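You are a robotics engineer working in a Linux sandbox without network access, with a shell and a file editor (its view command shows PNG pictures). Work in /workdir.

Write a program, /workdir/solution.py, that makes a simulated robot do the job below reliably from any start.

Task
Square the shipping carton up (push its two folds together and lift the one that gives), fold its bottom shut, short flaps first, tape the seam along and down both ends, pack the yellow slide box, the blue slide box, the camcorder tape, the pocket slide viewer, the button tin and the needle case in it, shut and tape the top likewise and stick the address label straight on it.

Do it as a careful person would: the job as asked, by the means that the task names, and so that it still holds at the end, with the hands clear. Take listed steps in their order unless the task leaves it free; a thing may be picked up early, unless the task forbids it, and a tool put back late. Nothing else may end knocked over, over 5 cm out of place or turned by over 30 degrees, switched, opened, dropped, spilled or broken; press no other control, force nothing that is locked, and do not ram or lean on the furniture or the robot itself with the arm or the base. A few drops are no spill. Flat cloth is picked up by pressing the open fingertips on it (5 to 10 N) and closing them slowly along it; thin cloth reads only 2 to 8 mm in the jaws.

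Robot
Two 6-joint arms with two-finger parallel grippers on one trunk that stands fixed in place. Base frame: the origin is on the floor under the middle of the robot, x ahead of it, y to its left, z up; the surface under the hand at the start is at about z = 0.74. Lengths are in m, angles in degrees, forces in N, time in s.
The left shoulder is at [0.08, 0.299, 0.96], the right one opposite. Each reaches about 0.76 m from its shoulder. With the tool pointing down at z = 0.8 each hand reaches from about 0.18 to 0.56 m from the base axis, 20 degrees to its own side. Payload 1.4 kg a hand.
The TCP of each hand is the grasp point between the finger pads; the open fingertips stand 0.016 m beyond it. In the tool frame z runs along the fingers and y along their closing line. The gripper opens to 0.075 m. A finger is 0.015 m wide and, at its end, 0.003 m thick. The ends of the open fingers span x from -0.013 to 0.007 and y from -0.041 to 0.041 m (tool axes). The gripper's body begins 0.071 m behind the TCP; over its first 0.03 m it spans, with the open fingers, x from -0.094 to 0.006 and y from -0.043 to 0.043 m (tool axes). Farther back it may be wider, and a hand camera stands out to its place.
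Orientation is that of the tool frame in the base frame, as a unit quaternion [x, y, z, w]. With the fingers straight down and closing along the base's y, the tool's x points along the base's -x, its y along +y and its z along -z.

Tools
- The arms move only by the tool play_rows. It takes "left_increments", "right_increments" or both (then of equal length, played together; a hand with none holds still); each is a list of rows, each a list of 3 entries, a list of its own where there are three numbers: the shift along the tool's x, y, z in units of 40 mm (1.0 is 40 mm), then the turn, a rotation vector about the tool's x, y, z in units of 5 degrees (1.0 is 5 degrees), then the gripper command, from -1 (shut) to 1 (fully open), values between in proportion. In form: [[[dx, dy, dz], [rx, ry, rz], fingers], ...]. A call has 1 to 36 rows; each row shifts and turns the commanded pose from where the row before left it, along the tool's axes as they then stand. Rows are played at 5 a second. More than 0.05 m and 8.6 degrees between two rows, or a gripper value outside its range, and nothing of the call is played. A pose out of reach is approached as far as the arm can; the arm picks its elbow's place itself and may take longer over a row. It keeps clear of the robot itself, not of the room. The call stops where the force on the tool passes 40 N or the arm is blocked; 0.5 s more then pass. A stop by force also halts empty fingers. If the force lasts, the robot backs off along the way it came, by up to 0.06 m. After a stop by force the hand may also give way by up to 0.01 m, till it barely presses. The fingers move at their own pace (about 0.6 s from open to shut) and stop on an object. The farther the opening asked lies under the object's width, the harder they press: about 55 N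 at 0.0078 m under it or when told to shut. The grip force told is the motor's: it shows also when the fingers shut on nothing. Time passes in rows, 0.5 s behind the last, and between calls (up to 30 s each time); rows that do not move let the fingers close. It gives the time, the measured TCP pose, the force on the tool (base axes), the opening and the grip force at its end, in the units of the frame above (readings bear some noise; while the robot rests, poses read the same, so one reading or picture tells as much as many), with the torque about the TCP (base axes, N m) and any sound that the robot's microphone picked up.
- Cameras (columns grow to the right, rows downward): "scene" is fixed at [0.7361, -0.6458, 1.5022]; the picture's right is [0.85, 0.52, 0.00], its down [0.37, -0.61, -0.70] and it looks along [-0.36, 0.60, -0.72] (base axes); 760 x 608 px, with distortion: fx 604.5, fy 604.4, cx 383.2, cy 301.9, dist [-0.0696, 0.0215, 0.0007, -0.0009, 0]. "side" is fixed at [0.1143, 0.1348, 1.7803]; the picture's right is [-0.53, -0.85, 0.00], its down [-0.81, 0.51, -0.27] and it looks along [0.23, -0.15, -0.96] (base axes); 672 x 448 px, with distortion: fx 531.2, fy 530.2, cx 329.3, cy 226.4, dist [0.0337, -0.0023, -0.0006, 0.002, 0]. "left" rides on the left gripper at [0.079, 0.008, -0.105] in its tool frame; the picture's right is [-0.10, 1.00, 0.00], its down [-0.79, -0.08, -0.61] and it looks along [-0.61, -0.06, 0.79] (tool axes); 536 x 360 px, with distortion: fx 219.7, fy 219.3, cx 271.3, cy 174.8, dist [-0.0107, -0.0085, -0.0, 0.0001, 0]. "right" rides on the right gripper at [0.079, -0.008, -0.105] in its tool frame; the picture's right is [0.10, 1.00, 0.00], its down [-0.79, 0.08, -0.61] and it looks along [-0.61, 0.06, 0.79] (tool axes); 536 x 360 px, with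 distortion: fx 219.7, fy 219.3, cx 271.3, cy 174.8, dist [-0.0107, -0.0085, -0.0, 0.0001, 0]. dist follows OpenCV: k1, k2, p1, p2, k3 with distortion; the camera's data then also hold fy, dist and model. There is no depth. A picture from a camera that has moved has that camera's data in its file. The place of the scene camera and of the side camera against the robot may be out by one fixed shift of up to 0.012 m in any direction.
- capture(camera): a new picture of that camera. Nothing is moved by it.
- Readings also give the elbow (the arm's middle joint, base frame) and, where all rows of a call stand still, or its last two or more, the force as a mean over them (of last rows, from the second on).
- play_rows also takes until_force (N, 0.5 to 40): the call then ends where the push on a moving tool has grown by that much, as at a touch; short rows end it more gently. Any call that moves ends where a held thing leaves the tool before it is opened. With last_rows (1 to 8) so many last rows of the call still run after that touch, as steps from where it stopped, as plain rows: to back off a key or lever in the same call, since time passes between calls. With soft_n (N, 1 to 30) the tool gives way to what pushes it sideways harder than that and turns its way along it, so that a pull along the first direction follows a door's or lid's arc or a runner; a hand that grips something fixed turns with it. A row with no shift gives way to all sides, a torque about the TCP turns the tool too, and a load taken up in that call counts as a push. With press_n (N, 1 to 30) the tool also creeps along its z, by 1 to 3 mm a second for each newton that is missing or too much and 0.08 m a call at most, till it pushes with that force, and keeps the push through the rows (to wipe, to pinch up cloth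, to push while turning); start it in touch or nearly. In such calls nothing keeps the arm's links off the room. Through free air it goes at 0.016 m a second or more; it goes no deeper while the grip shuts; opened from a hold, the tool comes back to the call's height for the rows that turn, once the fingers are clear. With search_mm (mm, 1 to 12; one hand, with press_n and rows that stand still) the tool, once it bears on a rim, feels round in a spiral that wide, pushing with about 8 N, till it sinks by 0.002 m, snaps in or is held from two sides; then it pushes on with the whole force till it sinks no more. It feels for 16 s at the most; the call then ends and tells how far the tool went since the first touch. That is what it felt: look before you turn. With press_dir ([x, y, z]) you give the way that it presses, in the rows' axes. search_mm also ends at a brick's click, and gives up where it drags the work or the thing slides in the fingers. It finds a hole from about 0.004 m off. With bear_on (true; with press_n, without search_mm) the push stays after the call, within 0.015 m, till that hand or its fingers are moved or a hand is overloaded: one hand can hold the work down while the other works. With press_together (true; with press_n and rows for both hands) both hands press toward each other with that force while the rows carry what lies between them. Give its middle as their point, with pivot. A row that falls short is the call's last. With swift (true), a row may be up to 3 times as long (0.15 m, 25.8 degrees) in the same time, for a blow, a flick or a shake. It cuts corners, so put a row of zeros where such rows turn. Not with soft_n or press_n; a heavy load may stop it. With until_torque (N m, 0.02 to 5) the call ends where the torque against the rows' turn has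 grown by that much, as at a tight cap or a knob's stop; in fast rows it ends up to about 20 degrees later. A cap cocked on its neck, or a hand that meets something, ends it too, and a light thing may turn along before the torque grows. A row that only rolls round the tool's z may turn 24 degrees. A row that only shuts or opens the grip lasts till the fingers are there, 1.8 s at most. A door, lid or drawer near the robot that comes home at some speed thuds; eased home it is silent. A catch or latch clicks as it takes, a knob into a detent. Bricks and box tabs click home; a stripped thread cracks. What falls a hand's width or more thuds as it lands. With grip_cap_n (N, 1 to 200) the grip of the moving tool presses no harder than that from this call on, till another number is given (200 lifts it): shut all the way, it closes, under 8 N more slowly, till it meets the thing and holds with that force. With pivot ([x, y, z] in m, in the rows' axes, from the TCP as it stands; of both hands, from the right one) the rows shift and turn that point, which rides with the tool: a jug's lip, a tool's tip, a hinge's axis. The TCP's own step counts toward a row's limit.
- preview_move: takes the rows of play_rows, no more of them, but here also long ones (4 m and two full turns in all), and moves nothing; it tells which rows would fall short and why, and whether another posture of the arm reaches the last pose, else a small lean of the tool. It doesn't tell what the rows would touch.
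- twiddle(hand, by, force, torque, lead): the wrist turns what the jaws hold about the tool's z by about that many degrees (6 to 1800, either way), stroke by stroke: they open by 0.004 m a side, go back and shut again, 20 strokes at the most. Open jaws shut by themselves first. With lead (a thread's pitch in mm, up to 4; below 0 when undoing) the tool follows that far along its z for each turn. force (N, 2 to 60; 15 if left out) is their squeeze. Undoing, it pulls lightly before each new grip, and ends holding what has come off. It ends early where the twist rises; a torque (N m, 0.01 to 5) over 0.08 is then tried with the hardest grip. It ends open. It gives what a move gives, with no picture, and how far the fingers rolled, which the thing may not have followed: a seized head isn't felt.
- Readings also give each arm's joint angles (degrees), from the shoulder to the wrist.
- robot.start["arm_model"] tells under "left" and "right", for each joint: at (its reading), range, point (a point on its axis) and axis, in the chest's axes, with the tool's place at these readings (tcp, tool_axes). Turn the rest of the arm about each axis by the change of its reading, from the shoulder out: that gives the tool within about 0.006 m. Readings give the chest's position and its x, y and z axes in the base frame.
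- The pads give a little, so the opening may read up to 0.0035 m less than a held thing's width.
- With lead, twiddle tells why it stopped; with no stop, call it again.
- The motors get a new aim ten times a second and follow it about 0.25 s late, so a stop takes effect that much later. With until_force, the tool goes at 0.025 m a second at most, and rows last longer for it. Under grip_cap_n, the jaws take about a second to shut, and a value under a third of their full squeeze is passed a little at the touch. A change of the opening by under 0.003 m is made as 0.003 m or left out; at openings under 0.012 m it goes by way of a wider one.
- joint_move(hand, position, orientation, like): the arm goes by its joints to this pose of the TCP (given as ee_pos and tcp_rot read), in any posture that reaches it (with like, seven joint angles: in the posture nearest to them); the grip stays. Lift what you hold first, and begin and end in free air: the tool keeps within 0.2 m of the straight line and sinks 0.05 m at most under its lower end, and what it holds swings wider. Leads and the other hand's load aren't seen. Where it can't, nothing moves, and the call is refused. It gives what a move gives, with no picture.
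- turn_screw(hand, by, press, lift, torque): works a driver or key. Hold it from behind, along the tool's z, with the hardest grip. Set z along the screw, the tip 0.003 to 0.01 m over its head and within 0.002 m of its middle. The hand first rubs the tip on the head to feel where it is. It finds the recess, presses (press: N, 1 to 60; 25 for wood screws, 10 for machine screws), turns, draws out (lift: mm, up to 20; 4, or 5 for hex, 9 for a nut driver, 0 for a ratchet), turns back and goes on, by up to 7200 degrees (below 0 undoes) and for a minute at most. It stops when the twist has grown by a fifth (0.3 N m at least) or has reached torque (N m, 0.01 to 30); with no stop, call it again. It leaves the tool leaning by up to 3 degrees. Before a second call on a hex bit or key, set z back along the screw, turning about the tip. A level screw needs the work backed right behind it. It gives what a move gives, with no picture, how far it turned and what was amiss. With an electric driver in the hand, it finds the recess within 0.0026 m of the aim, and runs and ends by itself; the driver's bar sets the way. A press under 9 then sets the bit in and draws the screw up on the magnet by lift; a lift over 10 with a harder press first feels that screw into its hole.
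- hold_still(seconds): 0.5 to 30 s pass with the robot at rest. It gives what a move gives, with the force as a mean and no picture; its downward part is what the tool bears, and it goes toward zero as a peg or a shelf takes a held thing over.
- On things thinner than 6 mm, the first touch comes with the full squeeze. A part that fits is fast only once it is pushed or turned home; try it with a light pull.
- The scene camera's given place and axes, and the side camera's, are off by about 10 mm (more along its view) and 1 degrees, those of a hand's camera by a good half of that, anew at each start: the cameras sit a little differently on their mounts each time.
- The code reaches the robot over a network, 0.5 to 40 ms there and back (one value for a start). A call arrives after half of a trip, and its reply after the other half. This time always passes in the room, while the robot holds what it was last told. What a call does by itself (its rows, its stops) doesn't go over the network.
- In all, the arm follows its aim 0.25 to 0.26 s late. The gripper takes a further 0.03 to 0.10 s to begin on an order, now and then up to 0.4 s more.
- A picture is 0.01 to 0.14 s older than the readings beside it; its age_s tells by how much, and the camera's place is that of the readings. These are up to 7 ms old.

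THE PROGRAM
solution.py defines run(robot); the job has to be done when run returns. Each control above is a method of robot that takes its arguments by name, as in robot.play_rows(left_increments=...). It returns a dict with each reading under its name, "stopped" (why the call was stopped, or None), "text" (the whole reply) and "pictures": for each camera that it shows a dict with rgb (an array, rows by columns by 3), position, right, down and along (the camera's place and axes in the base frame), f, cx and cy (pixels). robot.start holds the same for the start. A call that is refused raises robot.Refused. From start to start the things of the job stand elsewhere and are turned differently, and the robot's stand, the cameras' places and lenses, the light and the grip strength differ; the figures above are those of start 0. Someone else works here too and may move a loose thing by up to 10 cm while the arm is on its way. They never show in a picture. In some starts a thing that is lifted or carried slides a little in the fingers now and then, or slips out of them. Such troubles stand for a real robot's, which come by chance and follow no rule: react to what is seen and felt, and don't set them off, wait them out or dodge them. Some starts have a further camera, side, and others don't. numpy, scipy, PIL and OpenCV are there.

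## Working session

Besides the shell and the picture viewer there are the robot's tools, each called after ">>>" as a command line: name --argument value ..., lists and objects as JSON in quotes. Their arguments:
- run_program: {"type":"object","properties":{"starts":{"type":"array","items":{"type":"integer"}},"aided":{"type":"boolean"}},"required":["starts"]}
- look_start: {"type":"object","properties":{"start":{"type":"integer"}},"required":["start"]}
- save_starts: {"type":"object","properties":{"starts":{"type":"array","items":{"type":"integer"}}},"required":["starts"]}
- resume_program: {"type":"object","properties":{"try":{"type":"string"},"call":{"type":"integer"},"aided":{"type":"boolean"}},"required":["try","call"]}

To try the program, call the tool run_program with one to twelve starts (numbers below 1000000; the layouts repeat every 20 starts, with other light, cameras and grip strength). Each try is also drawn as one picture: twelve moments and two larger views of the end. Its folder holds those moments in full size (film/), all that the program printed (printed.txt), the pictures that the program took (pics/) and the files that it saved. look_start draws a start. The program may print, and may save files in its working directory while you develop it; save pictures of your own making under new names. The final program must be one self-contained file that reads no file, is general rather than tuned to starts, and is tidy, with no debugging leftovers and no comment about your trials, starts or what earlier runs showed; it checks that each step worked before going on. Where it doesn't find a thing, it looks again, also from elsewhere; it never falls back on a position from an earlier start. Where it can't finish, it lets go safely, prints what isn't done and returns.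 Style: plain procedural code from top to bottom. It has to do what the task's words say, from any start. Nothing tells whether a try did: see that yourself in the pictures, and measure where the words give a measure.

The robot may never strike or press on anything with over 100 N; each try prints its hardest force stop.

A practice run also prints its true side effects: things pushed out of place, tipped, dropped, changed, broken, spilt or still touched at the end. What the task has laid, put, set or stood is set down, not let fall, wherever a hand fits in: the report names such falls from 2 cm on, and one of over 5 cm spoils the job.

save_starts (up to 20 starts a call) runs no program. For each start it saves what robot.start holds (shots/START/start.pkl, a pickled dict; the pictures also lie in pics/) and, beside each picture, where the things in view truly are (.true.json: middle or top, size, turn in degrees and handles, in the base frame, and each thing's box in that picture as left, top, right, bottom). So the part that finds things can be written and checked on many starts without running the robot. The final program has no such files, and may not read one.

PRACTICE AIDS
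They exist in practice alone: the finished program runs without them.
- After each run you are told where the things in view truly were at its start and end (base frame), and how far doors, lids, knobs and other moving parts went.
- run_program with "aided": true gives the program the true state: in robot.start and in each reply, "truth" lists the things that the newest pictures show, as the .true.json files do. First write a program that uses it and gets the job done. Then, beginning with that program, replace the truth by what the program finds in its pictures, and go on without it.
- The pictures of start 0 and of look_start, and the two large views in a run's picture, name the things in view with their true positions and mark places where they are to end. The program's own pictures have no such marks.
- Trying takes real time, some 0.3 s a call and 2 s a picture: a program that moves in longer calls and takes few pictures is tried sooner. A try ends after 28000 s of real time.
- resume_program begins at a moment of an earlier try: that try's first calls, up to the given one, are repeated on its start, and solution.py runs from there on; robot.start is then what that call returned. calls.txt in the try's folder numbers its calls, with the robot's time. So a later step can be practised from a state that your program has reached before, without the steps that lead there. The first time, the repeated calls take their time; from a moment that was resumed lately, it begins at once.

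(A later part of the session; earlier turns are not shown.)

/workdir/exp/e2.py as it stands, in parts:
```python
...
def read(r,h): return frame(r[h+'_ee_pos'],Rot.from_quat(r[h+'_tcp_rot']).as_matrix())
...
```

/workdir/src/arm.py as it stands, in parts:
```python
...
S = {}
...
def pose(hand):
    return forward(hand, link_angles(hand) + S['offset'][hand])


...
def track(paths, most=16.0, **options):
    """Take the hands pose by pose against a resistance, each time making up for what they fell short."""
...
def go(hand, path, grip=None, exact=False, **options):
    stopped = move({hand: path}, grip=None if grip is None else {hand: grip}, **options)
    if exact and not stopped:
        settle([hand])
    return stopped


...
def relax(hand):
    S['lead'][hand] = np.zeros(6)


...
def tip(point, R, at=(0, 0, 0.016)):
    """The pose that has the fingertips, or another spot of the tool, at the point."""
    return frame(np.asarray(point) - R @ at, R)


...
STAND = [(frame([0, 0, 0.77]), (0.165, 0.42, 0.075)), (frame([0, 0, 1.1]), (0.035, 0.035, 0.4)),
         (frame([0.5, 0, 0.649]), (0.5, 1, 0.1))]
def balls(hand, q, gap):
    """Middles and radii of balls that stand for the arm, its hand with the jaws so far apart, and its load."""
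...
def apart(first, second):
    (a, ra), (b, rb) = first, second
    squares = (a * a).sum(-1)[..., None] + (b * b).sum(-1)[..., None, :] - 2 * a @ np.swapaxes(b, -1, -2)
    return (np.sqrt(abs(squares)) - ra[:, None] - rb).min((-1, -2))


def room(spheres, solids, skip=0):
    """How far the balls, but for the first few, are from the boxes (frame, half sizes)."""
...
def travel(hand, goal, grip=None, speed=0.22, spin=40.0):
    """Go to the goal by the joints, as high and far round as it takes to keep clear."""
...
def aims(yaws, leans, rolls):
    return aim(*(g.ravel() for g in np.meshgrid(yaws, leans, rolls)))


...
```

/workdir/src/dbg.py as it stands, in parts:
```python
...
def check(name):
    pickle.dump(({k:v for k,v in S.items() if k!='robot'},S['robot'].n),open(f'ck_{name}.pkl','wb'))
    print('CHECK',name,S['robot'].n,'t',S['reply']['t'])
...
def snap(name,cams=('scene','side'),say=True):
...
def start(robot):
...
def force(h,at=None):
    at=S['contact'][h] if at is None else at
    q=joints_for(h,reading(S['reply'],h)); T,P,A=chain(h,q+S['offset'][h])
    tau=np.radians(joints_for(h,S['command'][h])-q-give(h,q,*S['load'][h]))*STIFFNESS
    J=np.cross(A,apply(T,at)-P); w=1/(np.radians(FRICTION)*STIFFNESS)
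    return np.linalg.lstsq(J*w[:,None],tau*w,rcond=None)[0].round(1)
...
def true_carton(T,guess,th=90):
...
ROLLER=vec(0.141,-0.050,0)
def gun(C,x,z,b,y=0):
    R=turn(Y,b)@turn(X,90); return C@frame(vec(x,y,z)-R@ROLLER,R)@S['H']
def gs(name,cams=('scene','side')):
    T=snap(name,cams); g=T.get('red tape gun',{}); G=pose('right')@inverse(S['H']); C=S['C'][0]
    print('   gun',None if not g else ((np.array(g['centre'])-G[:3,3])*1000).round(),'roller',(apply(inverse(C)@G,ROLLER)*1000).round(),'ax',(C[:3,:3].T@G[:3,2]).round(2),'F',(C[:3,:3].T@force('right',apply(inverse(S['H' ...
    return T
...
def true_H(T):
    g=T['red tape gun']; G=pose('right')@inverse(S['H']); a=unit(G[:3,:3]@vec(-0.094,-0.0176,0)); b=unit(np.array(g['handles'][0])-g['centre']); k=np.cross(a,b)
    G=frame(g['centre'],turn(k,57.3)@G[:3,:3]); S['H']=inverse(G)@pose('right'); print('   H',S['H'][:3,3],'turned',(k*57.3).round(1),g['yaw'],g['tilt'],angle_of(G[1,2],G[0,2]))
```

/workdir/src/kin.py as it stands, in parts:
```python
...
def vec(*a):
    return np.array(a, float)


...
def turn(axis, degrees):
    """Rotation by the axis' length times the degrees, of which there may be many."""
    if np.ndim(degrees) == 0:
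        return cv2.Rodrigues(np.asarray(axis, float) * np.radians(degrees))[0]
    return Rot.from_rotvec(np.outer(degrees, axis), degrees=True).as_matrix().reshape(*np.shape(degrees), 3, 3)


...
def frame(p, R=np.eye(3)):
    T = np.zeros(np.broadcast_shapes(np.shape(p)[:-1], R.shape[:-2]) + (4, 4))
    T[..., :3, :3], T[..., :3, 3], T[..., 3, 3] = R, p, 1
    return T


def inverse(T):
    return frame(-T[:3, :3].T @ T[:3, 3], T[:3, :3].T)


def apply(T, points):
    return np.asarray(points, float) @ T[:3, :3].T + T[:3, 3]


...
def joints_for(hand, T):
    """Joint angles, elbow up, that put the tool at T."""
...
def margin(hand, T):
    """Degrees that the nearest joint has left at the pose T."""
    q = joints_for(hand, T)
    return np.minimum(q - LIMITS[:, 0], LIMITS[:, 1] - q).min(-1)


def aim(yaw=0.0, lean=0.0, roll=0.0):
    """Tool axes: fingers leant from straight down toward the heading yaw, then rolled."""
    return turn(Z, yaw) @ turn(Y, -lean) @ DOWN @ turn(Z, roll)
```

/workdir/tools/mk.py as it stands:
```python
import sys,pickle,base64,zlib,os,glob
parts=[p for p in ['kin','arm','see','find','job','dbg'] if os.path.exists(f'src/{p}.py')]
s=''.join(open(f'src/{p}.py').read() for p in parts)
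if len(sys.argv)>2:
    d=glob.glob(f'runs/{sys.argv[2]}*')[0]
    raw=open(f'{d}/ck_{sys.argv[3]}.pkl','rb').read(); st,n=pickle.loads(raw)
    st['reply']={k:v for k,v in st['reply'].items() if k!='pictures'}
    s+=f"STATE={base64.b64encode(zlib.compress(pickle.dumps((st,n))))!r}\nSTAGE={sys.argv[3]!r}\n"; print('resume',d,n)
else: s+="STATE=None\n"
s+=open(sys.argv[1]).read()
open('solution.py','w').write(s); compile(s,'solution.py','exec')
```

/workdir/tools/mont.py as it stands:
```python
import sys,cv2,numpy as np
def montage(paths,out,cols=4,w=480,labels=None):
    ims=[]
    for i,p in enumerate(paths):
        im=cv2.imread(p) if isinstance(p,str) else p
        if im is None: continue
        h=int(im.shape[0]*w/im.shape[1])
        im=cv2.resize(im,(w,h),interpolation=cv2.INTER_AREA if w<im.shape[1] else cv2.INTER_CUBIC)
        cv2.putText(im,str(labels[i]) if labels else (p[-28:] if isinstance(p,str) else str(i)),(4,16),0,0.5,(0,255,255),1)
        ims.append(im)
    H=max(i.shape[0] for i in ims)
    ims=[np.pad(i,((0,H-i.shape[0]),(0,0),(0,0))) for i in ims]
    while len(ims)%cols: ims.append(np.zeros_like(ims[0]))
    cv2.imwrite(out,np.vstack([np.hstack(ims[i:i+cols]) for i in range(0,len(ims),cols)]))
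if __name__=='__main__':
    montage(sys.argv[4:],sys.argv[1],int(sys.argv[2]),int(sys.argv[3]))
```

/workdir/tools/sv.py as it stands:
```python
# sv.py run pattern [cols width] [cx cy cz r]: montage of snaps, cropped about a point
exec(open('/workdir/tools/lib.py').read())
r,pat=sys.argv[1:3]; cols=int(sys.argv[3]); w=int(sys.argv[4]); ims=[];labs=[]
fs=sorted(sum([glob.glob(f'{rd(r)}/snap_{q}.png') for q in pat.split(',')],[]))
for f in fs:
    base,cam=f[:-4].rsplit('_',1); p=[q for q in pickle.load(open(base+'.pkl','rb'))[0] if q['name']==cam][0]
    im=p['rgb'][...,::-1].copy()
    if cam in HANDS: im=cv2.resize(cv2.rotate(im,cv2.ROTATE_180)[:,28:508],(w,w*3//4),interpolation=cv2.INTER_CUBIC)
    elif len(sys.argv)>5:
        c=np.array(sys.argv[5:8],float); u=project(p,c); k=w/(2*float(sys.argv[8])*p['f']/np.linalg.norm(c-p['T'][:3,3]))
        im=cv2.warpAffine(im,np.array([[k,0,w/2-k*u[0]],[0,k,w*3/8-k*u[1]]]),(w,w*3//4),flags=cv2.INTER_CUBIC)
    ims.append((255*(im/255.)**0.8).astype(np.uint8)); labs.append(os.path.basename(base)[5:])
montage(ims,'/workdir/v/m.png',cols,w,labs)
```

>>> resume_program --try "050_start14" --call 326 --aided true

```text
start 14: the program ran to its end; ended at 337 s after 36 calls; force stops 0; side effects: keep gun is still touched; picture: runs/051_start14/film.png
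truly, at the start (base frame, m): shipping carton middle [0.313, 0.042, 0.751], turned -90.0 degrees; yellow slide box middle [0.533, 0.291, 0.762], turned 116.0 degrees; shipping carton inside top [0.271, 0.042, 0.827], turned -90.0 degrees; blue slide box middle [0.485, 0.381, 0.764], turned 169.0 degrees; camcorder tape middle [0.336, 0.228, 0.758], turned 0.0 degrees; pocket slide viewer middle [0.231, 0.227, 0.766], turned -90.0 degrees; button tin middle [0.268, 0.307, 0.762], turned -74.0 degrees; needle case middle [0.345, 0.374, 0.759], turned 103.0 degrees; address label middle [0.421, -0.457, 0.824], turned -90.0 degrees; shipping carton back bottom flap middle [0.227, -0.108, 0.76], turned to 0.0 degrees (shut 90.0, open 0.0); shipping carton back wall middle [0.314, -0.107, 0.76], turned to 178.0 degrees (shut 90.0, open 0.0); shipping carton front bottom flap middle [0.226, 0.042, 0.751], turned to 0.0 degrees (shut 90.0, open 0.0); packing board middle [0.343, -0.062, 0.744], turned -90.0 degrees; shipping carton left bottom flap middle [0.23, 0.077, 0.757], turned to 0.0 degrees (shut 90.0, open 0.0); shipping carton left wall middle [0.312, 0.078, 0.757], turned to 2.0 degrees (shut 90.0, open 0.0); shipping carton right bottom flap middle [0.232, -0.143, 0.753], turned to -0.0 degrees (shut 90.0, open 0.0)
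truly, at the end (base frame, m): shipping carton middle [0.292, -0.085, 0.873], turned -82.0 degrees; yellow slide box middle [0.534, 0.291, 0.762], turned 115.0 degrees; shipping carton inside top [0.368, -0.075, 0.914], turned -82.0 degrees; blue slide box middle [0.485, 0.381, 0.764], turned 169.0 degrees; camcorder tape middle [0.336, 0.228, 0.758], turned 0.0 degrees; pocket slide viewer middle [0.231, 0.227, 0.766], turned -90.0 degrees; button tin middle [0.268, 0.307, 0.762], turned -74.0 degrees; needle case middle [0.345, 0.374, 0.759], turned 103.0 degrees; address label middle [0.421, -0.457, 0.824], turned -90.0 degrees; shipping carton left bottom flap middle [0.358, -0.003, 0.916], turned to 90.0 degrees (shut 90.0, open 0.0); red tape gun middle [0.386, -0.174, 1.064], turned 101.0 degrees; shipping carton front bottom flap middle [0.33, -0.08, 0.92], turned to 90.3 degrees (shut 90.0, open 0.0); shipping carton back bottom flap middle [0.407, -0.071, 0.919], turned to 90.3 degrees (shut 90.0, open 0.0); shipping carton left wall middle [0.353, 0.035, 0.872], turned to 89.3 degrees (shut 90.0, open 0.0); shipping carton back wall middle [0.444, -0.066, 0.871], turned to 90.7 degrees (shut 90.0, open 0.0); shipping carton right bottom flap middle [0.379, -0.148, 0.916], turned to 90.0 degrees (shut 90.0, open 0.0)
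truly, parts that move: shipping carton back bottom flap turns from 90 (shut) to 0 (open) degrees: 0 at the start, 0 to 90.3 on the way, 90.3 at the end; shipping carton back wall turns from 90 (shut) to 0 (open) degrees: 178 at the start, 90.7 to 178 on the way, 90.7 at the end; shipping carton front bottom flap turns from 90 (shut) to 0 (open) degrees: 0 at the start, 0 to 90.3 on the way, 90.3 at the end; shipping carton left bottom flap turns from 90 (shut) to 0 (open) degrees: 0 at the start, 0 to 90 on the way, 90 at the end; shipping carton left wall turns from 90 (shut) to 0 (open) degrees: 2 at the start, 2 to 89.3 on the way, 89.3 at the end; shipping carton right bottom flap turns from 90 (shut) to 0 (open) degrees: -0 at the start, -0 to 90 on the way, 90 at the end
0 x124z5 [0.293, -0.085, 0.873] -82.0 91 lbf=90 bbf=85 lw=89 fbf=90 bw=90 rbf=90
   gun [ 2.  1. -1.] roller [124.  -1.  -8.] ax [ 0.01 -1.   -0.02] F [-3.5 -0.8  0.4] []
1 x124z20 [0.293, -0.085, 0.873] -82.0 91 lbf=90 bbf=85 lw=89 fbf=90 bw=90 rbf=90
   gun [ 2.  0. -1.] roller [124.   1.  20.] ax [ 0.01 -1.   -0.01] F [-4.2  0.5 -1.4] []
2 x124z35 [0.293, -0.085, 0.873] -82.0 91 lbf=90 bbf=85 lw=89 fbf=90 bw=90 rbf=90
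   gun [ 1. -0. -2.] roller [124.   1.  36.] ax [ 0.   -1.   -0.01] F [-4.4  0.8 -2. ] []
3 x123z50 [0.293, -0.085, 0.873] -82.0 91 lbf=90 bbf=85 lw=89 fbf=90 bw=90 rbf=90
   gun [ 1. -1. -1.] roller [123.   3.  50.] ax [-0.01 -1.   -0.  ] F [-1.1 -1.  -0.1] []
4 x118z64 [0.293, -0.085, 0.873] -82.0 91 lbf=90 bbf=85 lw=89 fbf=90 bw=90 rbf=90
   gun [ 2. -1. -1.] roller [121.   2.  65.] ax [-0.01 -1.   -0.  ] F [ 0.2 -1.   0.1] []
5 x108z68 [0.293, -0.085, 0.873] -82.0 91 lbf=90 bbf=85 lw=89 fbf=90 bw=90 rbf=90
   gun [ 2. -1. -1.] roller [109.   1.  69.] ax [-0.   -1.   -0.01] F [-0.1 -1.   0.1] []
6 x96z66 [0.293, -0.085, 0.873] -82.0 91 lbf=90 bbf=85 lw=89 fbf=90 bw=90 rbf=90
   gun [ 2. -0. -1.] roller [95.  0. 69.] ax [ 0.   -1.   -0.01] F [-1.3  1.6 -2.7] []
  TXT 343 heard: rip
7 x90z62 [0.29, -0.085, 0.873] -82.0 91 lbf=90 bbf=90 lw=89 fbf=90 bw=90 rbf=90
   gun [ 2.  0. -3.] roller [93.  1. 63.] ax [-0. -1. -0.] F [-1.7  2.  -5.6] []
8 x75z62 [0.29, -0.086, 0.873] -82.0 91 lbf=90 bbf=90 lw=89 fbf=90 bw=90 rbf=90
   gun [ 3. -0. -2.] roller [73.  3. 63.] ax [ 0.   -1.   -0.01] F [-1.4  1.7 -6. ] []
  TXT 347 heard: rip
9 x60z62 [0.289, -0.086, 0.873] -82.0 91 lbf=90 bbf=90 lw=89 fbf=90 bw=90 rbf=90
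   gun [ 3.  1. -2.] roller [63.  2. 63.] ax [-0.01 -1.   -0.01] F [ -2.1   2.1 -10.2] []
10 x40z62 [0.289, -0.086, 0.873] -82.0 91 lbf=90 bbf=90 lw=89 fbf=90 bw=90 rbf=90
   gun [ 4.  1. -2.] roller [43.  5. 63.] ax [-0.01 -1.    0.  ] F [ -2.1   1.7 -10. ] []
  TXT 351 heard: rip
11 x20z62 [0.288, -0.086, 0.873] -82.0 91 lbf=90 bbf=90 lw=89 fbf=90 bw=90 rbf=90
   gun [ 4.  1. -3.] roller [22.  1. 63.] ax [-0.01 -1.   -0.  ] F [-2.   0.6 -8.8] []
CHECK top 354 t 333.0
12 letgo [0.289, -0.086, 0.873] -82.0 91 lbf=90 fbf=90 bbf=90 lw=89 bw=90 rbf=90
   gun [ 4.  2. -3.] roller [21.  1. 63.] ax [-0.01 -1.   -0.  ] F [-1.9  0.4 -8.6] []
CHECK letgo 358 t 335.6
13 lift [0.292, -0.085, 0.873] -82.0 91 lbf=90 fbf=90 bbf=90 lw=89 bw=90 rbf=90
   gun [ 4.  1. -3.] roller [15. -6. 71.] ax [ 0.01 -1.    0.01] F [-0.8 -1.  -1.2] []
```

```bash
cd /workdir && python3 tools/sv.py 051 '*side,12*left,13*left' 4 400 0.38 -0.15 0.92 0.12
```

```text
(no output)
```

View /workdir/v/m.png

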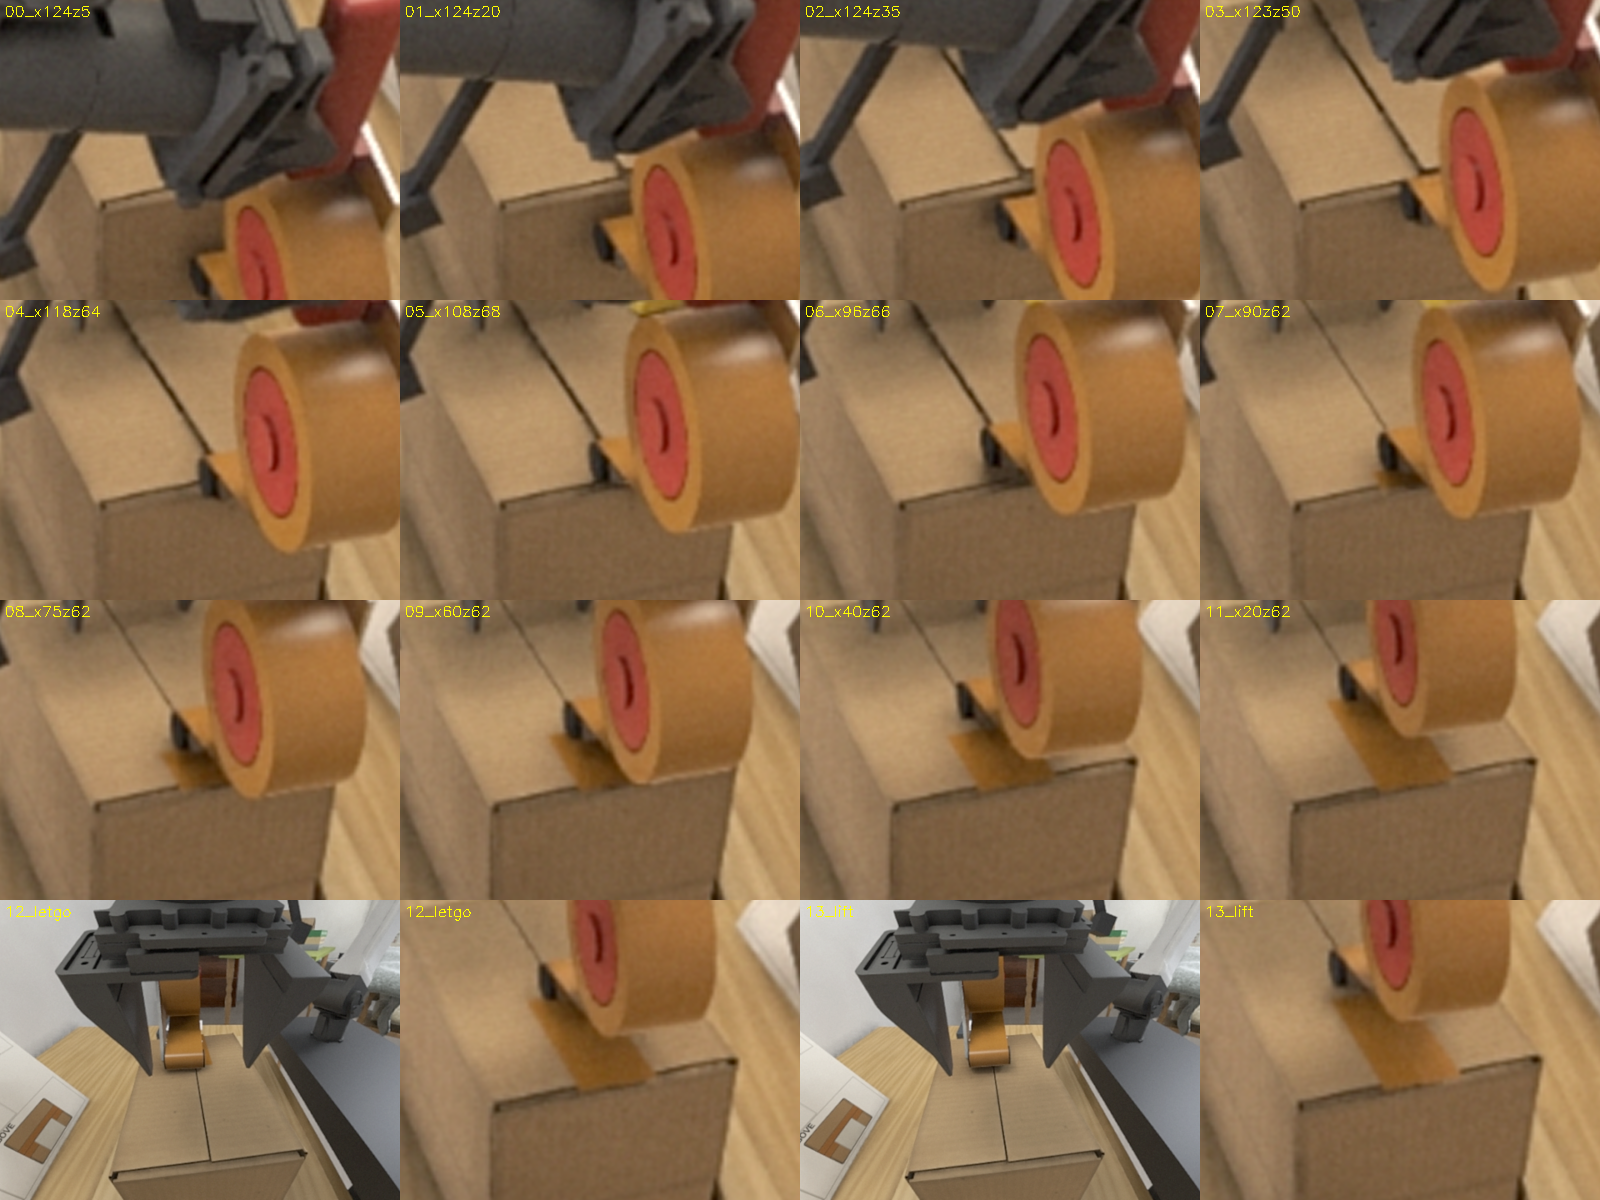

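```bash
cd /workdir
cat > exp/e32.py <<'E'
def run(robot):
    st=start(robot); L='left'; R='right'
    C,th=S['C']=true_carton(snap('c'),S['C'][0]); RC=C[:3,:3]
    def step(x,z,b,fx,fz,y=0):
        track({R:gun(C,x,z,b,y)},push={R:RC@vec(fx,0,fz)},speed=0.06,most=8)
        print((apply(inverse(C)@pose(R)@inverse(S['H']),ROLLER)*1000).round(),(RC.T@force(R)).round(1))
    travel(L,frame([0.25,0.36,1.07],aim(20,25)))
    for x in (0.02,0.01,0.0): step(x,0.062,95,0,-1.5)
    for x in (-0.01,-0.02,-0.03): step(x,0.062,80,0,-3)
    for x in (-0.034,-0.038,-0.042,-0.046,-0.05,-0.055): step(x,0.062,60,0,-6)
    gs('mid',['side','scene',L])
    for x in (-0.07,-0.085,-0.1,-0.106): step(x,0.062,45,0,-6,-0.012)
    gs('end',['side','scene',L]); check('end')
    step(-0.106,0.075,45,0,0); step(-0.14,0.07,45,0,0); step(-0.145,0.02,45,0,0); gs('wall')
    for x in (-0.135,-0.13,-0.125,-0.12): step(x,0.02,45,0,0); snap('x',['scene'])
    step(-0.15,0.02,70,0,0)
    for x in (-0.135,-0.13,-0.125,-0.12,-0.115): step(x,0.02,70,0,0); snap('x',['scene',L])
    relax(R); go(R,[gun(C,-0.15,0.02,70),gun(C,-0.15,0.12,70),gun(C,0.25,0.12,90)]); gs('away',['side','scene',L]); print(S['reply']['text']); check('away')
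E
python3 tools/mk.py exp/e32.py 051 letgo
```

```text
resume runs/051_start14 358
```

>>> resume_program --try "051_start14" --call 358 --aided true

```text
start 14: the program crashed; ended at 354 s after 20 calls; force stops 0; side effects: keep gun is still touched; picture: runs/052_start14/film.png
truly, at the start (base frame, m): shipping carton middle [0.313, 0.042, 0.751], turned -90.0 degrees; yellow slide box middle [0.533, 0.291, 0.762], turned 116.0 degrees; shipping carton inside top [0.271, 0.042, 0.827], turned -90.0 degrees; blue slide box middle [0.485, 0.381, 0.764], turned 169.0 degrees; camcorder tape middle [0.336, 0.228, 0.758], turned 0.0 degrees; pocket slide viewer middle [0.231, 0.227, 0.766], turned -90.0 degrees; button tin middle [0.268, 0.307, 0.762], turned -74.0 degrees; needle case middle [0.345, 0.374, 0.759], turned 103.0 degrees; address label middle [0.421, -0.457, 0.824], turned -90.0 degrees; shipping carton back bottom flap middle [0.227, -0.108, 0.76], turned to 0.0 degrees (shut 90.0, open 0.0); shipping carton back wall middle [0.314, -0.107, 0.76], turned to 178.0 degrees (shut 90.0, open 0.0); shipping carton front bottom flap middle [0.226, 0.042, 0.751], turned to 0.0 degrees (shut 90.0, open 0.0); packing board middle [0.343, -0.062, 0.744], turned -90.0 degrees; shipping carton left bottom flap middle [0.23, 0.077, 0.757], turned to 0.0 degrees (shut 90.0, open 0.0); shipping carton left wall middle [0.312, 0.078, 0.757], turned to 2.0 degrees (shut 90.0, open 0.0); shipping carton right bottom flap middle [0.232, -0.143, 0.753], turned to -0.0 degrees (shut 90.0, open 0.0)
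truly, at the end (base frame, m): shipping carton middle [0.291, -0.085, 0.873], turned -82.0 degrees; yellow slide box middle [0.534, 0.291, 0.762], turned 115.0 degrees; shipping carton inside top [0.368, -0.075, 0.914], turned -82.0 degrees; blue slide box middle [0.485, 0.381, 0.764], turned 169.0 degrees; camcorder tape middle [0.336, 0.228, 0.758], turned 0.0 degrees; pocket slide viewer middle [0.231, 0.227, 0.766], turned -90.0 degrees; button tin middle [0.268, 0.307, 0.762], turned -74.0 degrees; needle case middle [0.345, 0.374, 0.759], turned 103.0 degrees; address label middle [0.421, -0.457, 0.824], turned -90.0 degrees; red tape gun middle [0.347, 0.063, 1.067], turned -84.0 degrees; shipping carton left bottom flap middle [0.357, -0.002, 0.916], turned to 90.0 degrees (shut 90.0, open 0.0); shipping carton left wall middle [0.352, 0.035, 0.872], turned to 89.3 degrees (shut 90.0, open 0.0); shipping carton front bottom flap middle [0.329, -0.08, 0.92], turned to 90.3 degrees (shut 90.0, open 0.0); shipping carton back bottom flap middle [0.406, -0.071, 0.919], turned to 90.3 degrees (shut 90.0, open 0.0); shipping carton back wall middle [0.443, -0.066, 0.871], turned to 90.7 degrees (shut 90.0, open 0.0); shipping carton left top flap middle [0.351, 0.036, 0.789], turned to -0.6 degrees (shut 90.0, open 0.0)
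truly, parts that move: shipping carton back bottom flap turns from 90 (shut) to 0 (open) degrees: 0 at the start, 0 to 90.3 on the way, 90.3 at the end; shipping carton back wall turns from 90 (shut) to 0 (open) degrees: 178 at the start, 90.7 to 178 on the way, 90.7 at the end; shipping carton front bottom flap turns from 90 (shut) to 0 (open) degrees: 0 at the start, 0 to 90.3 on the way, 90.3 at the end; shipping carton left bottom flap turns from 90 (shut) to 0 (open) degrees: 0 at the start, 0 to 90 on the way, 90 at the end; shipping carton left wall turns from 90 (shut) to 0 (open) degrees: 2 at the start, 2 to 89.3 on the way, 89.3 at the end; shipping carton right bottom flap turns from 90 (shut) to 0 (open) degrees: -0 at the start, -0 to 90 on the way, 90 at the end; shipping carton right wall turns from 90 (shut) to 0 (open) degrees: 89.3 at the start, 89.3 to 89.3 on the way, 89.3 at the end; shipping carton left top flap turns from 90 (shut) to 0 (open) degrees: -0.6 at the start, -0.6 to -0.6 on the way, -0.6 at the end
0 c [0.289, -0.086, 0.873] -82.0 91 lbf=90 fbf=90 bbf=90 lw=89 bw=90 rbf=90
    carton [ 0.365 -0.076  0.872] x [ 0.137 -0.991 -0.002] z [ 0.016 -0.     1.   ] head -82.1 th 89 res 0.0017
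  TXT 362 heard: rip
[10.  2. 66.] [-0.7  0.4 -5.4]
[10. -0. 65.] [-1.4  1.8 -7.4]
[ 2. -0. 66.] [-1.6  2.7 -8.6]
  TXT 365 heard: rip
[-3.  2. 68.] [ -0.    1.9 -10.6]
[-13.  -0.  67.] [ -0.7   2.5 -11.6]
  TXT 367 heard: rip
[-27.   0.  67.] [ -0.9   2.3 -11.3]
[-34.   1.  69.] [  1.2   0.5 -12.2]
[-34.   1.  68.] [  1.5   0.4 -13.3]
[-35.  -1.  68.] [  0.9  -0.1 -12.5]
[-37.  -3.  68.] [  0.6   0.1 -12.7]
[-42.  -3.  67.] [  0.3   0.7 -12.8]
  TXT 373 heard: rip
[-54.  -1.  68.] [ -0.    1.1 -12.3]
1 mid [0.291, -0.085, 0.873] -82.0 91 lbf=90 fbf=90 bbf=90 lw=89 rbf=90 bw=90
   gun [10. -2. -6.] roller [-54.  -1.  68.] ax [ 0.   -1.    0.01] F [ -0.    1.1 -12.3] []
  TXT 377 heard: rip
[-69. -10.  68.] [  1.5  -0.3 -11.7]
[-76. -14.  68.] [  1.5  -0.4 -11.4]
Traceback (most recent call last):
  File "solution.py", line 710, in run
    for x in (-0.07,-0.085,-0.1,-0.106): step(x,0.062,45,0,-6,-0.012)
                                         ~~~~^^^^^^^^^^^^^^^^^^^^^^^^
  File "solution.py", line 703, in step
    track({R:gun(C,x,z,b,y)},push={R:RC@vec(fx,0,fz)},speed=0.06,most=8)
    ~~~~~^^^^^^^^^^^^^^^^^^^^^^^^^^^^^^^^^^^^^^^^^^^^^^^^^^^^^^^^^^^^^^^
  File "solution.py", line 277, in track
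    stopped = move({h: p[min(k, len(p) - 1)] for h, p in paths.items()}, **options)
  File "solution.py", line 232, in move
    raise Failed(f'the {h} arm cannot reach a pose on its way (joints {q.round()})')
<run_path>.Failed: the right arm cannot reach a pose on its way (joints [ 77.  60. -76.  83. -76.  19.])
```

```bash
cd /workdir && python3 tools/sv.py 052 '02*,03*,07*,12*,13*' 4 400 0.37 -0.02 0.93 0.2
```

```text
Traceback (most recent call last):
  File "/workdir/tools/sv.py", line 13, in <module>
    montage(ims,'/workdir/v/m.png',cols,w,labs)
    ~~~~~~~^^^^^^^^^^^^^^^^^^^^^^^^^^^^^^^^^^^^
  File "/workdir/tools/mont.py", line 11, in montage
    H=max(i.shape[0] for i in ims)
ValueError: max() iterable argument is empty
```

View /workdir/v/m.png

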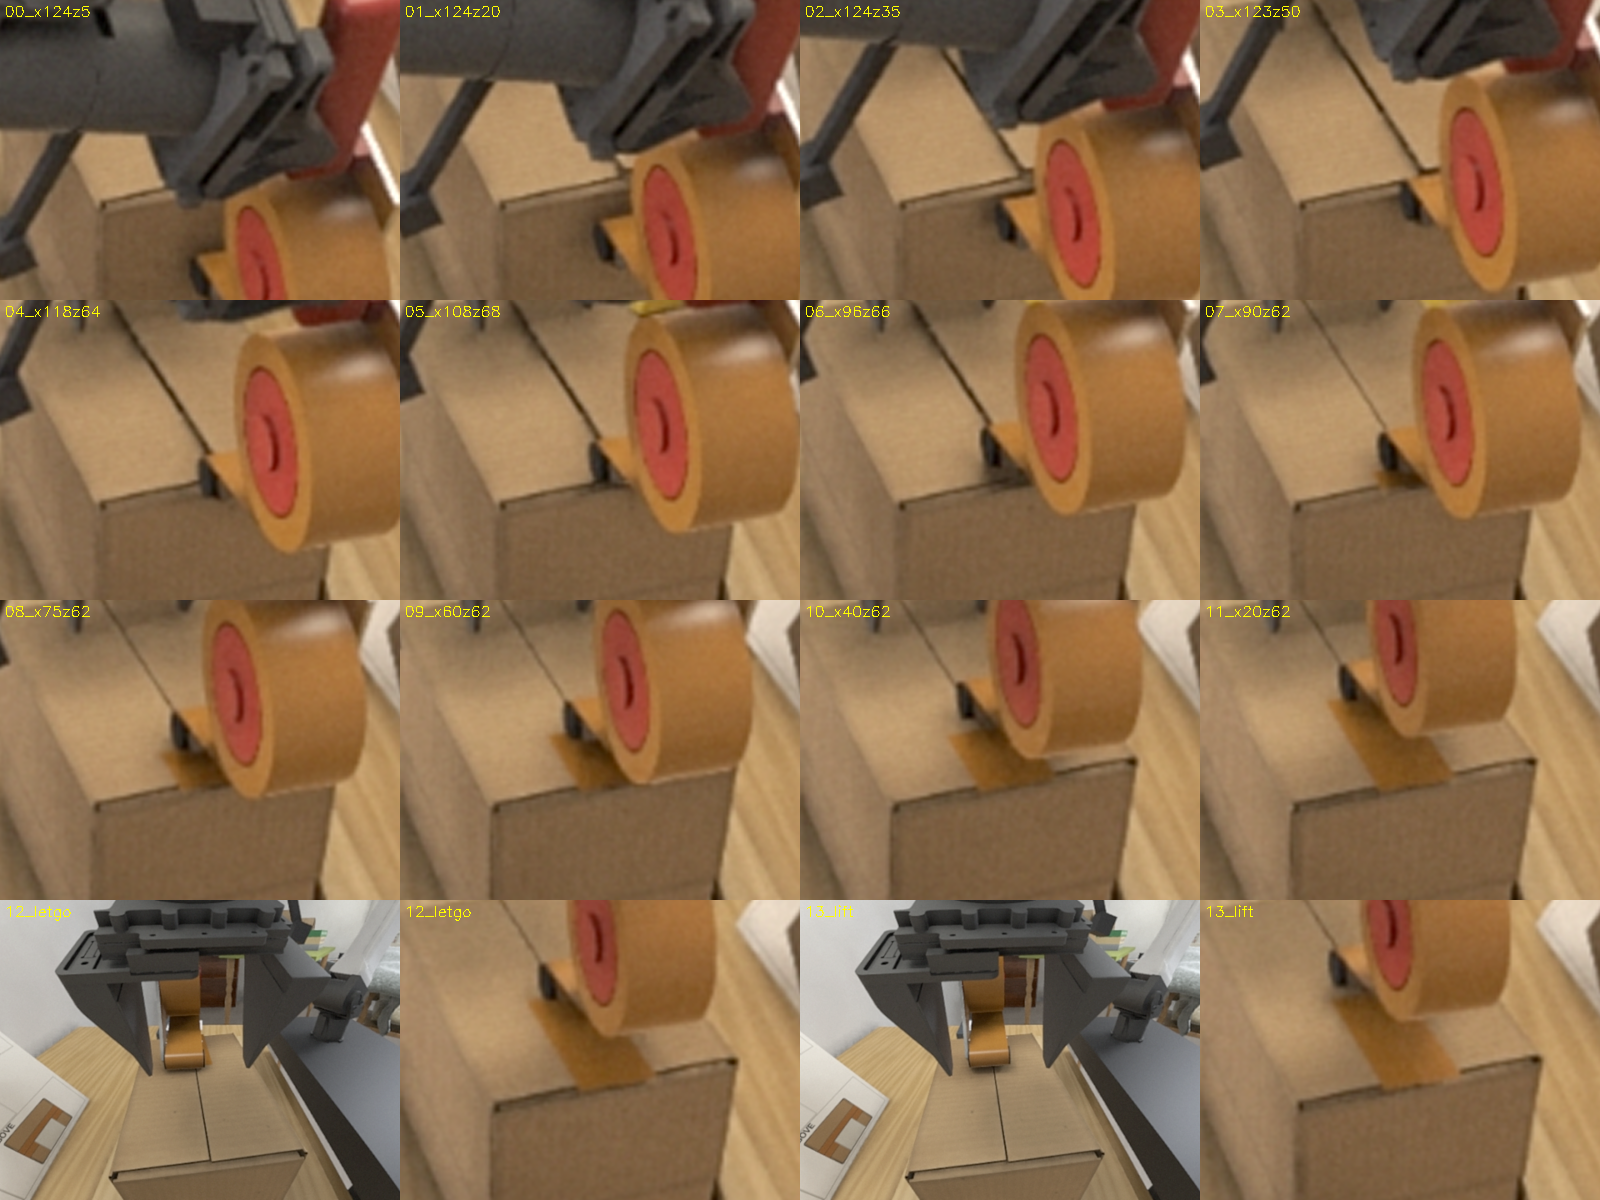

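```bash
cd /workdir && cat > exp/e32.py <<'E'
def run(robot):
    st=start(robot); L='left'; R='right'
    C,th=S['C']=true_carton(snap('c'),S['C'][0]); RC=C[:3,:3]
    def step(x,z,b,fx,fz,y=0):
        track({R:gun(C,x,z,b,y)},push={R:RC@vec(fx,0,fz)},speed=0.08,most=5)
        print(b,(apply(inverse(C)@pose(R)@inverse(S['H']),ROLLER)*1000).round(),(RC.T@force(R)).round(1))
    travel(L,frame([0.30,0.2,1.0],aim(-60,45)))
    relax(R); go(R,[gun(C,0.02,0.1,105),gun(C,0.3,0.12,105)]); gs('away',['side','scene',L]); print(S['reply']['text'][:600])
    go(R,gun(C,0.05,0.08,105),exact=True); true_H(gs('back'))
    for b in (105,120,130,138,146,154,162): step(0.05,0.062,b,0,-3)
    gs('blade',['scene',L])
    for x in (0.02,0.005,-0.01): step(x,0.062,162,0,-6)
    gs('blade2',['scene','side'])
    for b in (154,146,138,130,120): step(-0.01,0.062,b,0,-6)
    relax(R); go(R,[gun(C,-0.01,0.09,110),gun(C,-0.1,0.08,100)],exact=True)
    for f in (0,0,1,2,3,4): step(-0.1,0.064,100,0,-f)
    for x in (-0.08,-0.06): step(x,0.062,100,0,-5)
    gs('rev',['scene','side',L])
E
python3 tools/mk.py exp/e32.py 051 letgo
```

```text
resume runs/051_start14 358
```

>>> resume_program --try "051_start14" --call 358 --aided true

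```text
start 14: the program ran to its end; ended at 370 s after 47 calls; force stops 0; side effects: keep gun is still touched; picture: runs/053_start14/film.png
truly, at the start (base frame, m): shipping carton middle [0.313, 0.042, 0.751], turned -90.0 degrees; yellow slide box middle [0.533, 0.291, 0.762], turned 116.0 degrees; shipping carton inside top [0.271, 0.042, 0.827], turned -90.0 degrees; blue slide box middle [0.485, 0.381, 0.764], turned 169.0 degrees; camcorder tape middle [0.336, 0.228, 0.758], turned 0.0 degrees; pocket slide viewer middle [0.231, 0.227, 0.766], turned -90.0 degrees; button tin middle [0.268, 0.307, 0.762], turned -74.0 degrees; needle case middle [0.345, 0.374, 0.759], turned 103.0 degrees; address label middle [0.421, -0.457, 0.824], turned -90.0 degrees; shipping carton back bottom flap middle [0.227, -0.108, 0.76], turned to 0.0 degrees (shut 90.0, open 0.0); shipping carton back wall middle [0.314, -0.107, 0.76], turned to 178.0 degrees (shut 90.0, open 0.0); shipping carton front bottom flap middle [0.226, 0.042, 0.751], turned to 0.0 degrees (shut 90.0, open 0.0); packing board middle [0.343, -0.062, 0.744], turned -90.0 degrees; shipping carton left bottom flap middle [0.23, 0.077, 0.757], turned to 0.0 degrees (shut 90.0, open 0.0); shipping carton left wall middle [0.312, 0.078, 0.757], turned to 2.0 degrees (shut 90.0, open 0.0); shipping carton right bottom flap middle [0.232, -0.143, 0.753], turned to -0.0 degrees (shut 90.0, open 0.0)
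truly, at the end (base frame, m): shipping carton middle [0.286, -0.008, 0.873], turned -84.0 degrees; yellow slide box middle [0.534, 0.291, 0.762], turned 115.0 degrees; shipping carton inside top [0.363, 0.0, 0.914], turned -84.0 degrees; blue slide box middle [0.485, 0.381, 0.764], turned 169.0 degrees; camcorder tape middle [0.336, 0.228, 0.758], turned 0.0 degrees; pocket slide viewer middle [0.231, 0.227, 0.766], turned -90.0 degrees; button tin middle [0.268, 0.307, 0.762], turned -74.0 degrees; needle case middle [0.345, 0.374, 0.759], turned 103.0 degrees; address label middle [0.421, -0.457, 0.824], turned -90.0 degrees; red tape gun middle [0.372, -0.085, 1.064], turned 99.0 degrees; shipping carton left bottom flap middle [0.355, 0.072, 0.916], turned to 90.0 degrees (shut 90.0, open 0.0); shipping carton left wall middle [0.352, 0.11, 0.872], turned to 89.3 degrees (shut 90.0, open 0.0); shipping carton right bottom flap middle [0.37, -0.075, 0.916], turned to 90.0 degrees (shut 90.0, open 0.0); shipping carton front bottom flap middle [0.324, -0.004, 0.92], turned to 90.3 degrees (shut 90.0, open 0.0); shipping carton back bottom flap middle [0.402, 0.002, 0.919], turned to 90.3 degrees (shut 90.0, open 0.0); shipping carton left top flap middle [0.35, 0.11, 0.789], turned to -0.6 degrees (shut 90.0, open 0.0)
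truly, parts that move: shipping carton back bottom flap turns from 90 (shut) to 0 (open) degrees: 0 at the start, 0 to 90.3 on the way, 90.3 at the end; shipping carton back wall turns from 90 (shut) to 0 (open) degrees: 178 at the start, 90.7 to 178 on the way, 90.7 at the end; shipping carton front bottom flap turns from 90 (shut) to 0 (open) degrees: 0 at the start, 0 to 90.3 on the way, 90.3 at the end; shipping carton left bottom flap turns from 90 (shut) to 0 (open) degrees: 0 at the start, 0 to 90.1 on the way, 90 at the end; shipping carton left wall turns from 90 (shut) to 0 (open) degrees: 2 at the start, 2 to 89.3 on the way, 89.3 at the end; shipping carton right bottom flap turns from 90 (shut) to 0 (open) degrees: -0 at the start, -0 to 90 on the way, 90 at the end; shipping carton right wall turns from 90 (shut) to 0 (open) degrees: 89.3 at the start, 89.3 to 89.3 on the way, 89.3 at the end; shipping carton left top flap turns from 90 (shut) to 0 (open) degrees: -0.6 at the start, -0.6 to -0.6 on the way, -0.6 at the end
ead -82.1 th 89 res 0.0017
  TXT 362 heard: snap
1 away [0.292, -0.085, 0.873] -82.0 91 lw=89 lbf=90 ltf=0 fbf=90 bbf=90 bw=90
   gun [-4. -3. -2.] roller [302.   3. 131.] ax [-0.   -1.   -0.03] F [-0.3 -0.2 -1.7] []
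t: 340.4
left_ee_pos: [0.3008, 0.1872, 1.004]
left_tcp_rot: [0.475, 0.782, -0.212, 0.343]
left_ft_force: [0.7, 0.0, 1.7]
left_wrist_torque: [0.03, 0.04, 0.0]
left_width: 0.0748
left_grasp_force: 0.1
left_joint angles: [8.5, -24.8, 0.0, 126.0, 46.4, 53.1, -43.0]
left_elbow: [-0.0301, 0.313, 1.2001]
right_ee_pos: [0.4085, -0.4486, 1.176]
right_tcp_rot: [0.055, 0.811, 0.144, 0.565]
right_ft_force: [-1.7, 1.3, -6.0]
right_wrist_torque: [0.0, 0.05, -0.05]
right_width: 0.0216
right_grasp_force: 50.3
right_joint angles: [-42.0, -9.0, 0.0, 93.3, 34.7, 41.4, -4.4]
right_elbow: [0.044, -0.2859, 1.221]
r
2 back [0.292, -0.085, 0.873] -82.0 91 lw=89 lbf=90 rbf=90 fbf=90 bbf=90 rw=89
   gun [ 3.  2. -2.] roller [52.  7. 78.] ax [ 0.   -1.   -0.04] F [-0.6 -0.  -0.4] []
   H [-0.048 -0.023  0.007] turned [ 0.1 -0.1 -0. ] 91.0 91 -172.02881933928853
  TXT 371 heard: rip
105 [53.  8. 63.] [-0.4 -0.6 -2.7]
120 [56. -0. 61.] [-0.3 -0.4 -2.1]
130 [51. -0. 60.] [ 1.2 -1.6 -0.7]
  TXT 374 heard: snap
138 [51. -2. 59.] [-0.1  0.  -1.8]
146 [55.  4. 61.] [-0.9  0.3 -2.2]
154 [53.  4. 64.] [-0.3 -0.4 -2.1]
162 [52.  2. 68.] [-1.4 -0.2 -3.4]
3 blade [0.289, -0.068, 0.873] -83.0 91 rw=89 lw=89 rbf=90 lbf=90 rtf=1
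   gun [-1. -1.  5.] roller [52.  2. 68.] ax [-0.01 -1.   -0.  ] F [-1.3 -0.3 -3.4] []
162 [26.  3. 65.] [-8.1  4.3 -7.4]
162 [11.  5. 65.] [-8.1  4.5 -7.1]
162 [-4.  8. 65.] [-7.2  3.7 -7. ]
4 blade2 [0.291, -0.009, 0.873] -84.0 91 lbf=90 lw=89 rw=89 rbf=90 fbf=90 bbf=90
   gun [-0. -1.  6.] roller [-4.  8. 65.] ax [-0.02 -1.   -0.04] F [-7.1  3.7 -6.9] []
154 [-6.  5. 62.] [-4.3  1.6 -7. ]
146 [-7.  3. 61.] [-5.   1.7 -8.2]
138 [-9. -1. 58.] [-4.6  1.4 -8.5]
  TXT 388 heard: rip
130 [-23. -12.  59.] [-0.9 -0.3 -6.9]
120 [-24.  -8.  60.] [-0.8  1.2 -8.6]
100 [-99.   4.  65.] [-1.7  2.2 -4.6]
100 [-96.   1.  63.] [-2.3  2.5 -6.1]
100 [-97.  -1.  63.] [-2.5  2.9 -7.4]
100 [-97.  -1.  63.] [-2.5  2.7 -7.7]
100 [-98.  -1.  63.] [-2.6  3.  -9. ]
100 [-97.   0.  63.] [-2.7  3.1 -9.8]
  TXT 401 heard: snap, rip
100 [-88.  -0.  63.] [-1.2  1.  -7.6]
  TXT 402 heard: rip
100 [-63.  -0.  63.] [-0.8  0.3 -6.6]
5 rev [0.286, -0.008, 0.873] -84.0 91 lbf=90 lw=89 rbf=90 fbf=90 bbf=90 ltf=0
   gun [ 3.  2. -0.] roller [-63.  -0.  63.] ax [-0. -1.  0.] F [-0.7  0.4 -6.6] []
```

```bash
cd /workdir
cat > /tmp/g2.py <<'E'
exec(open('/workdir/tools/lib.py').read())
ROLLER=vec(0.141,-0.05,0)
def gun(C,x,z,b):
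    R=turn(Y,b)@turn(X,90); return C@frame(vec(x,0,z)-R@ROLLER,R)
GB=np.array([(x,-0.0176,0,0.021) for x in(-0.135,-0.105,-0.075,-0.045)]+[(0.038,0.01,0,0.055),(0.115,-0.035,0,0.03)])
A=aims(range(0,360,20),(0,15,30,45),range(0,360,30))
for zc in (0.873,0.799):
  for yc in (-0.2,-0.12,-0.05,0.03):
    row=[]
    for hd in (-110,-90,-70,-55,-40,-25):
        best=(-9,)
        for xc in (0.33,0.38,0.43):
            C=frame([xc,yc,zc],turn(Z,hd))
            TL=np.concatenate([tip(apply(C,[x,0.02,0.05]),A) for x in(-0.04,0.02,0.08)]); TL=TL[margin('left',TL)>6]
            if not len(TL): continue
            BL=balls('left',joints_for('left',TL),0); fl=room(BL,STAND)
            for ln in (-10,0,10,20):
              for b in (0,12,24,36):
                H=frame([-0.04,-0.0176,0],aim(0,ln,180)); G=[gun(C,-0.124,z,b) for z in(0.06,0.005)]; T=np.array([g@H for g in G]); m=margin('right',T).min()
                if m<5: continue
                f=fl.copy()
                for g,t in zip(G,T):
                    c,r=balls('right',joints_for('right',t),0.022); B=(np.r_[c,apply(g,GB[:,:3])],np.r_[r,GB[:,3]])
                    f=np.minimum(np.minimum(f,apart(BL,B)),room(B,STAND)+0.01)
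                best=max(best,(round(f.max()*1000),xc,ln,b,round(m)))
        row.append(f'{hd}:{best}')
    print(zc,yc,*row)
E
time python3 /tmp/g2.py
```

```text
0.873 -0.2 -110:(47, 0.43, 0, 0, 12) -90:(40, 0.38, -10, 0, 18) -70:(37, 0.43, 0, 0, 7) -55:(33, 0.38, -10, 36, 8) -40:(39, 0.43, 10, 24, 8) -25:(75, 0.43, 20, 36, 10)
0.873 -0.12 -110:(79, 0.38, -10, 0, 11) -90:(73, 0.43, 10, 0, 9) -70:(42, 0.43, -10, 12, 17) -55:(30, 0.43, -10, 24, 9) -40:(59, 0.43, -10, 36, 11) -25:(45, 0.43, 10, 36, 10)
0.873 -0.05 -110:(-9,) -90:(66, 0.43, -10, 0, 9) -70:(26, 0.43, -10, 0, 28) -55:(31, 0.43, -10, 24, 17) -40:(40, 0.43, -10, 36, 13) -25:(55, 0.43, -10, 36, 11)
0.873 0.03 -110:(-9,) -90:(-9,) -70:(21, 0.43, -10, 0, 28) -55:(22, 0.43, -10, 0, 28) -40:(17, 0.43, 0, 36, 33) -25:(50, 0.43, -10, 36, 13)
0.799 -0.2 -110:(47, 0.43, 0, 0, 12) -90:(42, 0.43, 10, 0, 12) -70:(31, 0.38, 10, 24, 18) -55:(30, 0.43, 20, 24, 24) -40:(40, 0.43, 20, 36, 10) -25:(15, 0.33, 20, 36, 8)
0.799 -0.12 -110:(55, 0.38, -10, 12, 14) -90:(55, 0.43, 10, 12, 10) -70:(33, 0.43, -10, 24, 5) -55:(29, 0.43, 10, 24, 20) -40:(30, 0.43, 10, 36, 17) -25:(40, 0.43, 20, 36, 7)
0.799 -0.05 -110:(-9,) -90:(59, 0.43, 0, 24, 13) -70:(33, 0.43, -10, 36, 15) -55:(32, 0.43, 0, 36, 19) -40:(35, 0.43, 0, 36, 7) -25:(24, 0.43, 10, 36, 14)
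0.799 0.03 -110:(-9,) -90:(8, 0.33, -10, 36, 7) -70:(14, 0.43, -10, 36, 30) -55:(28, 0.43, -10, 24, 18) -40:(12, 0.43, 10, 36, 34) -25:(32, 0.43, 0, 36, 6)
real	0m45.635s
user	0m40.284s
sys	0m5.265s
```

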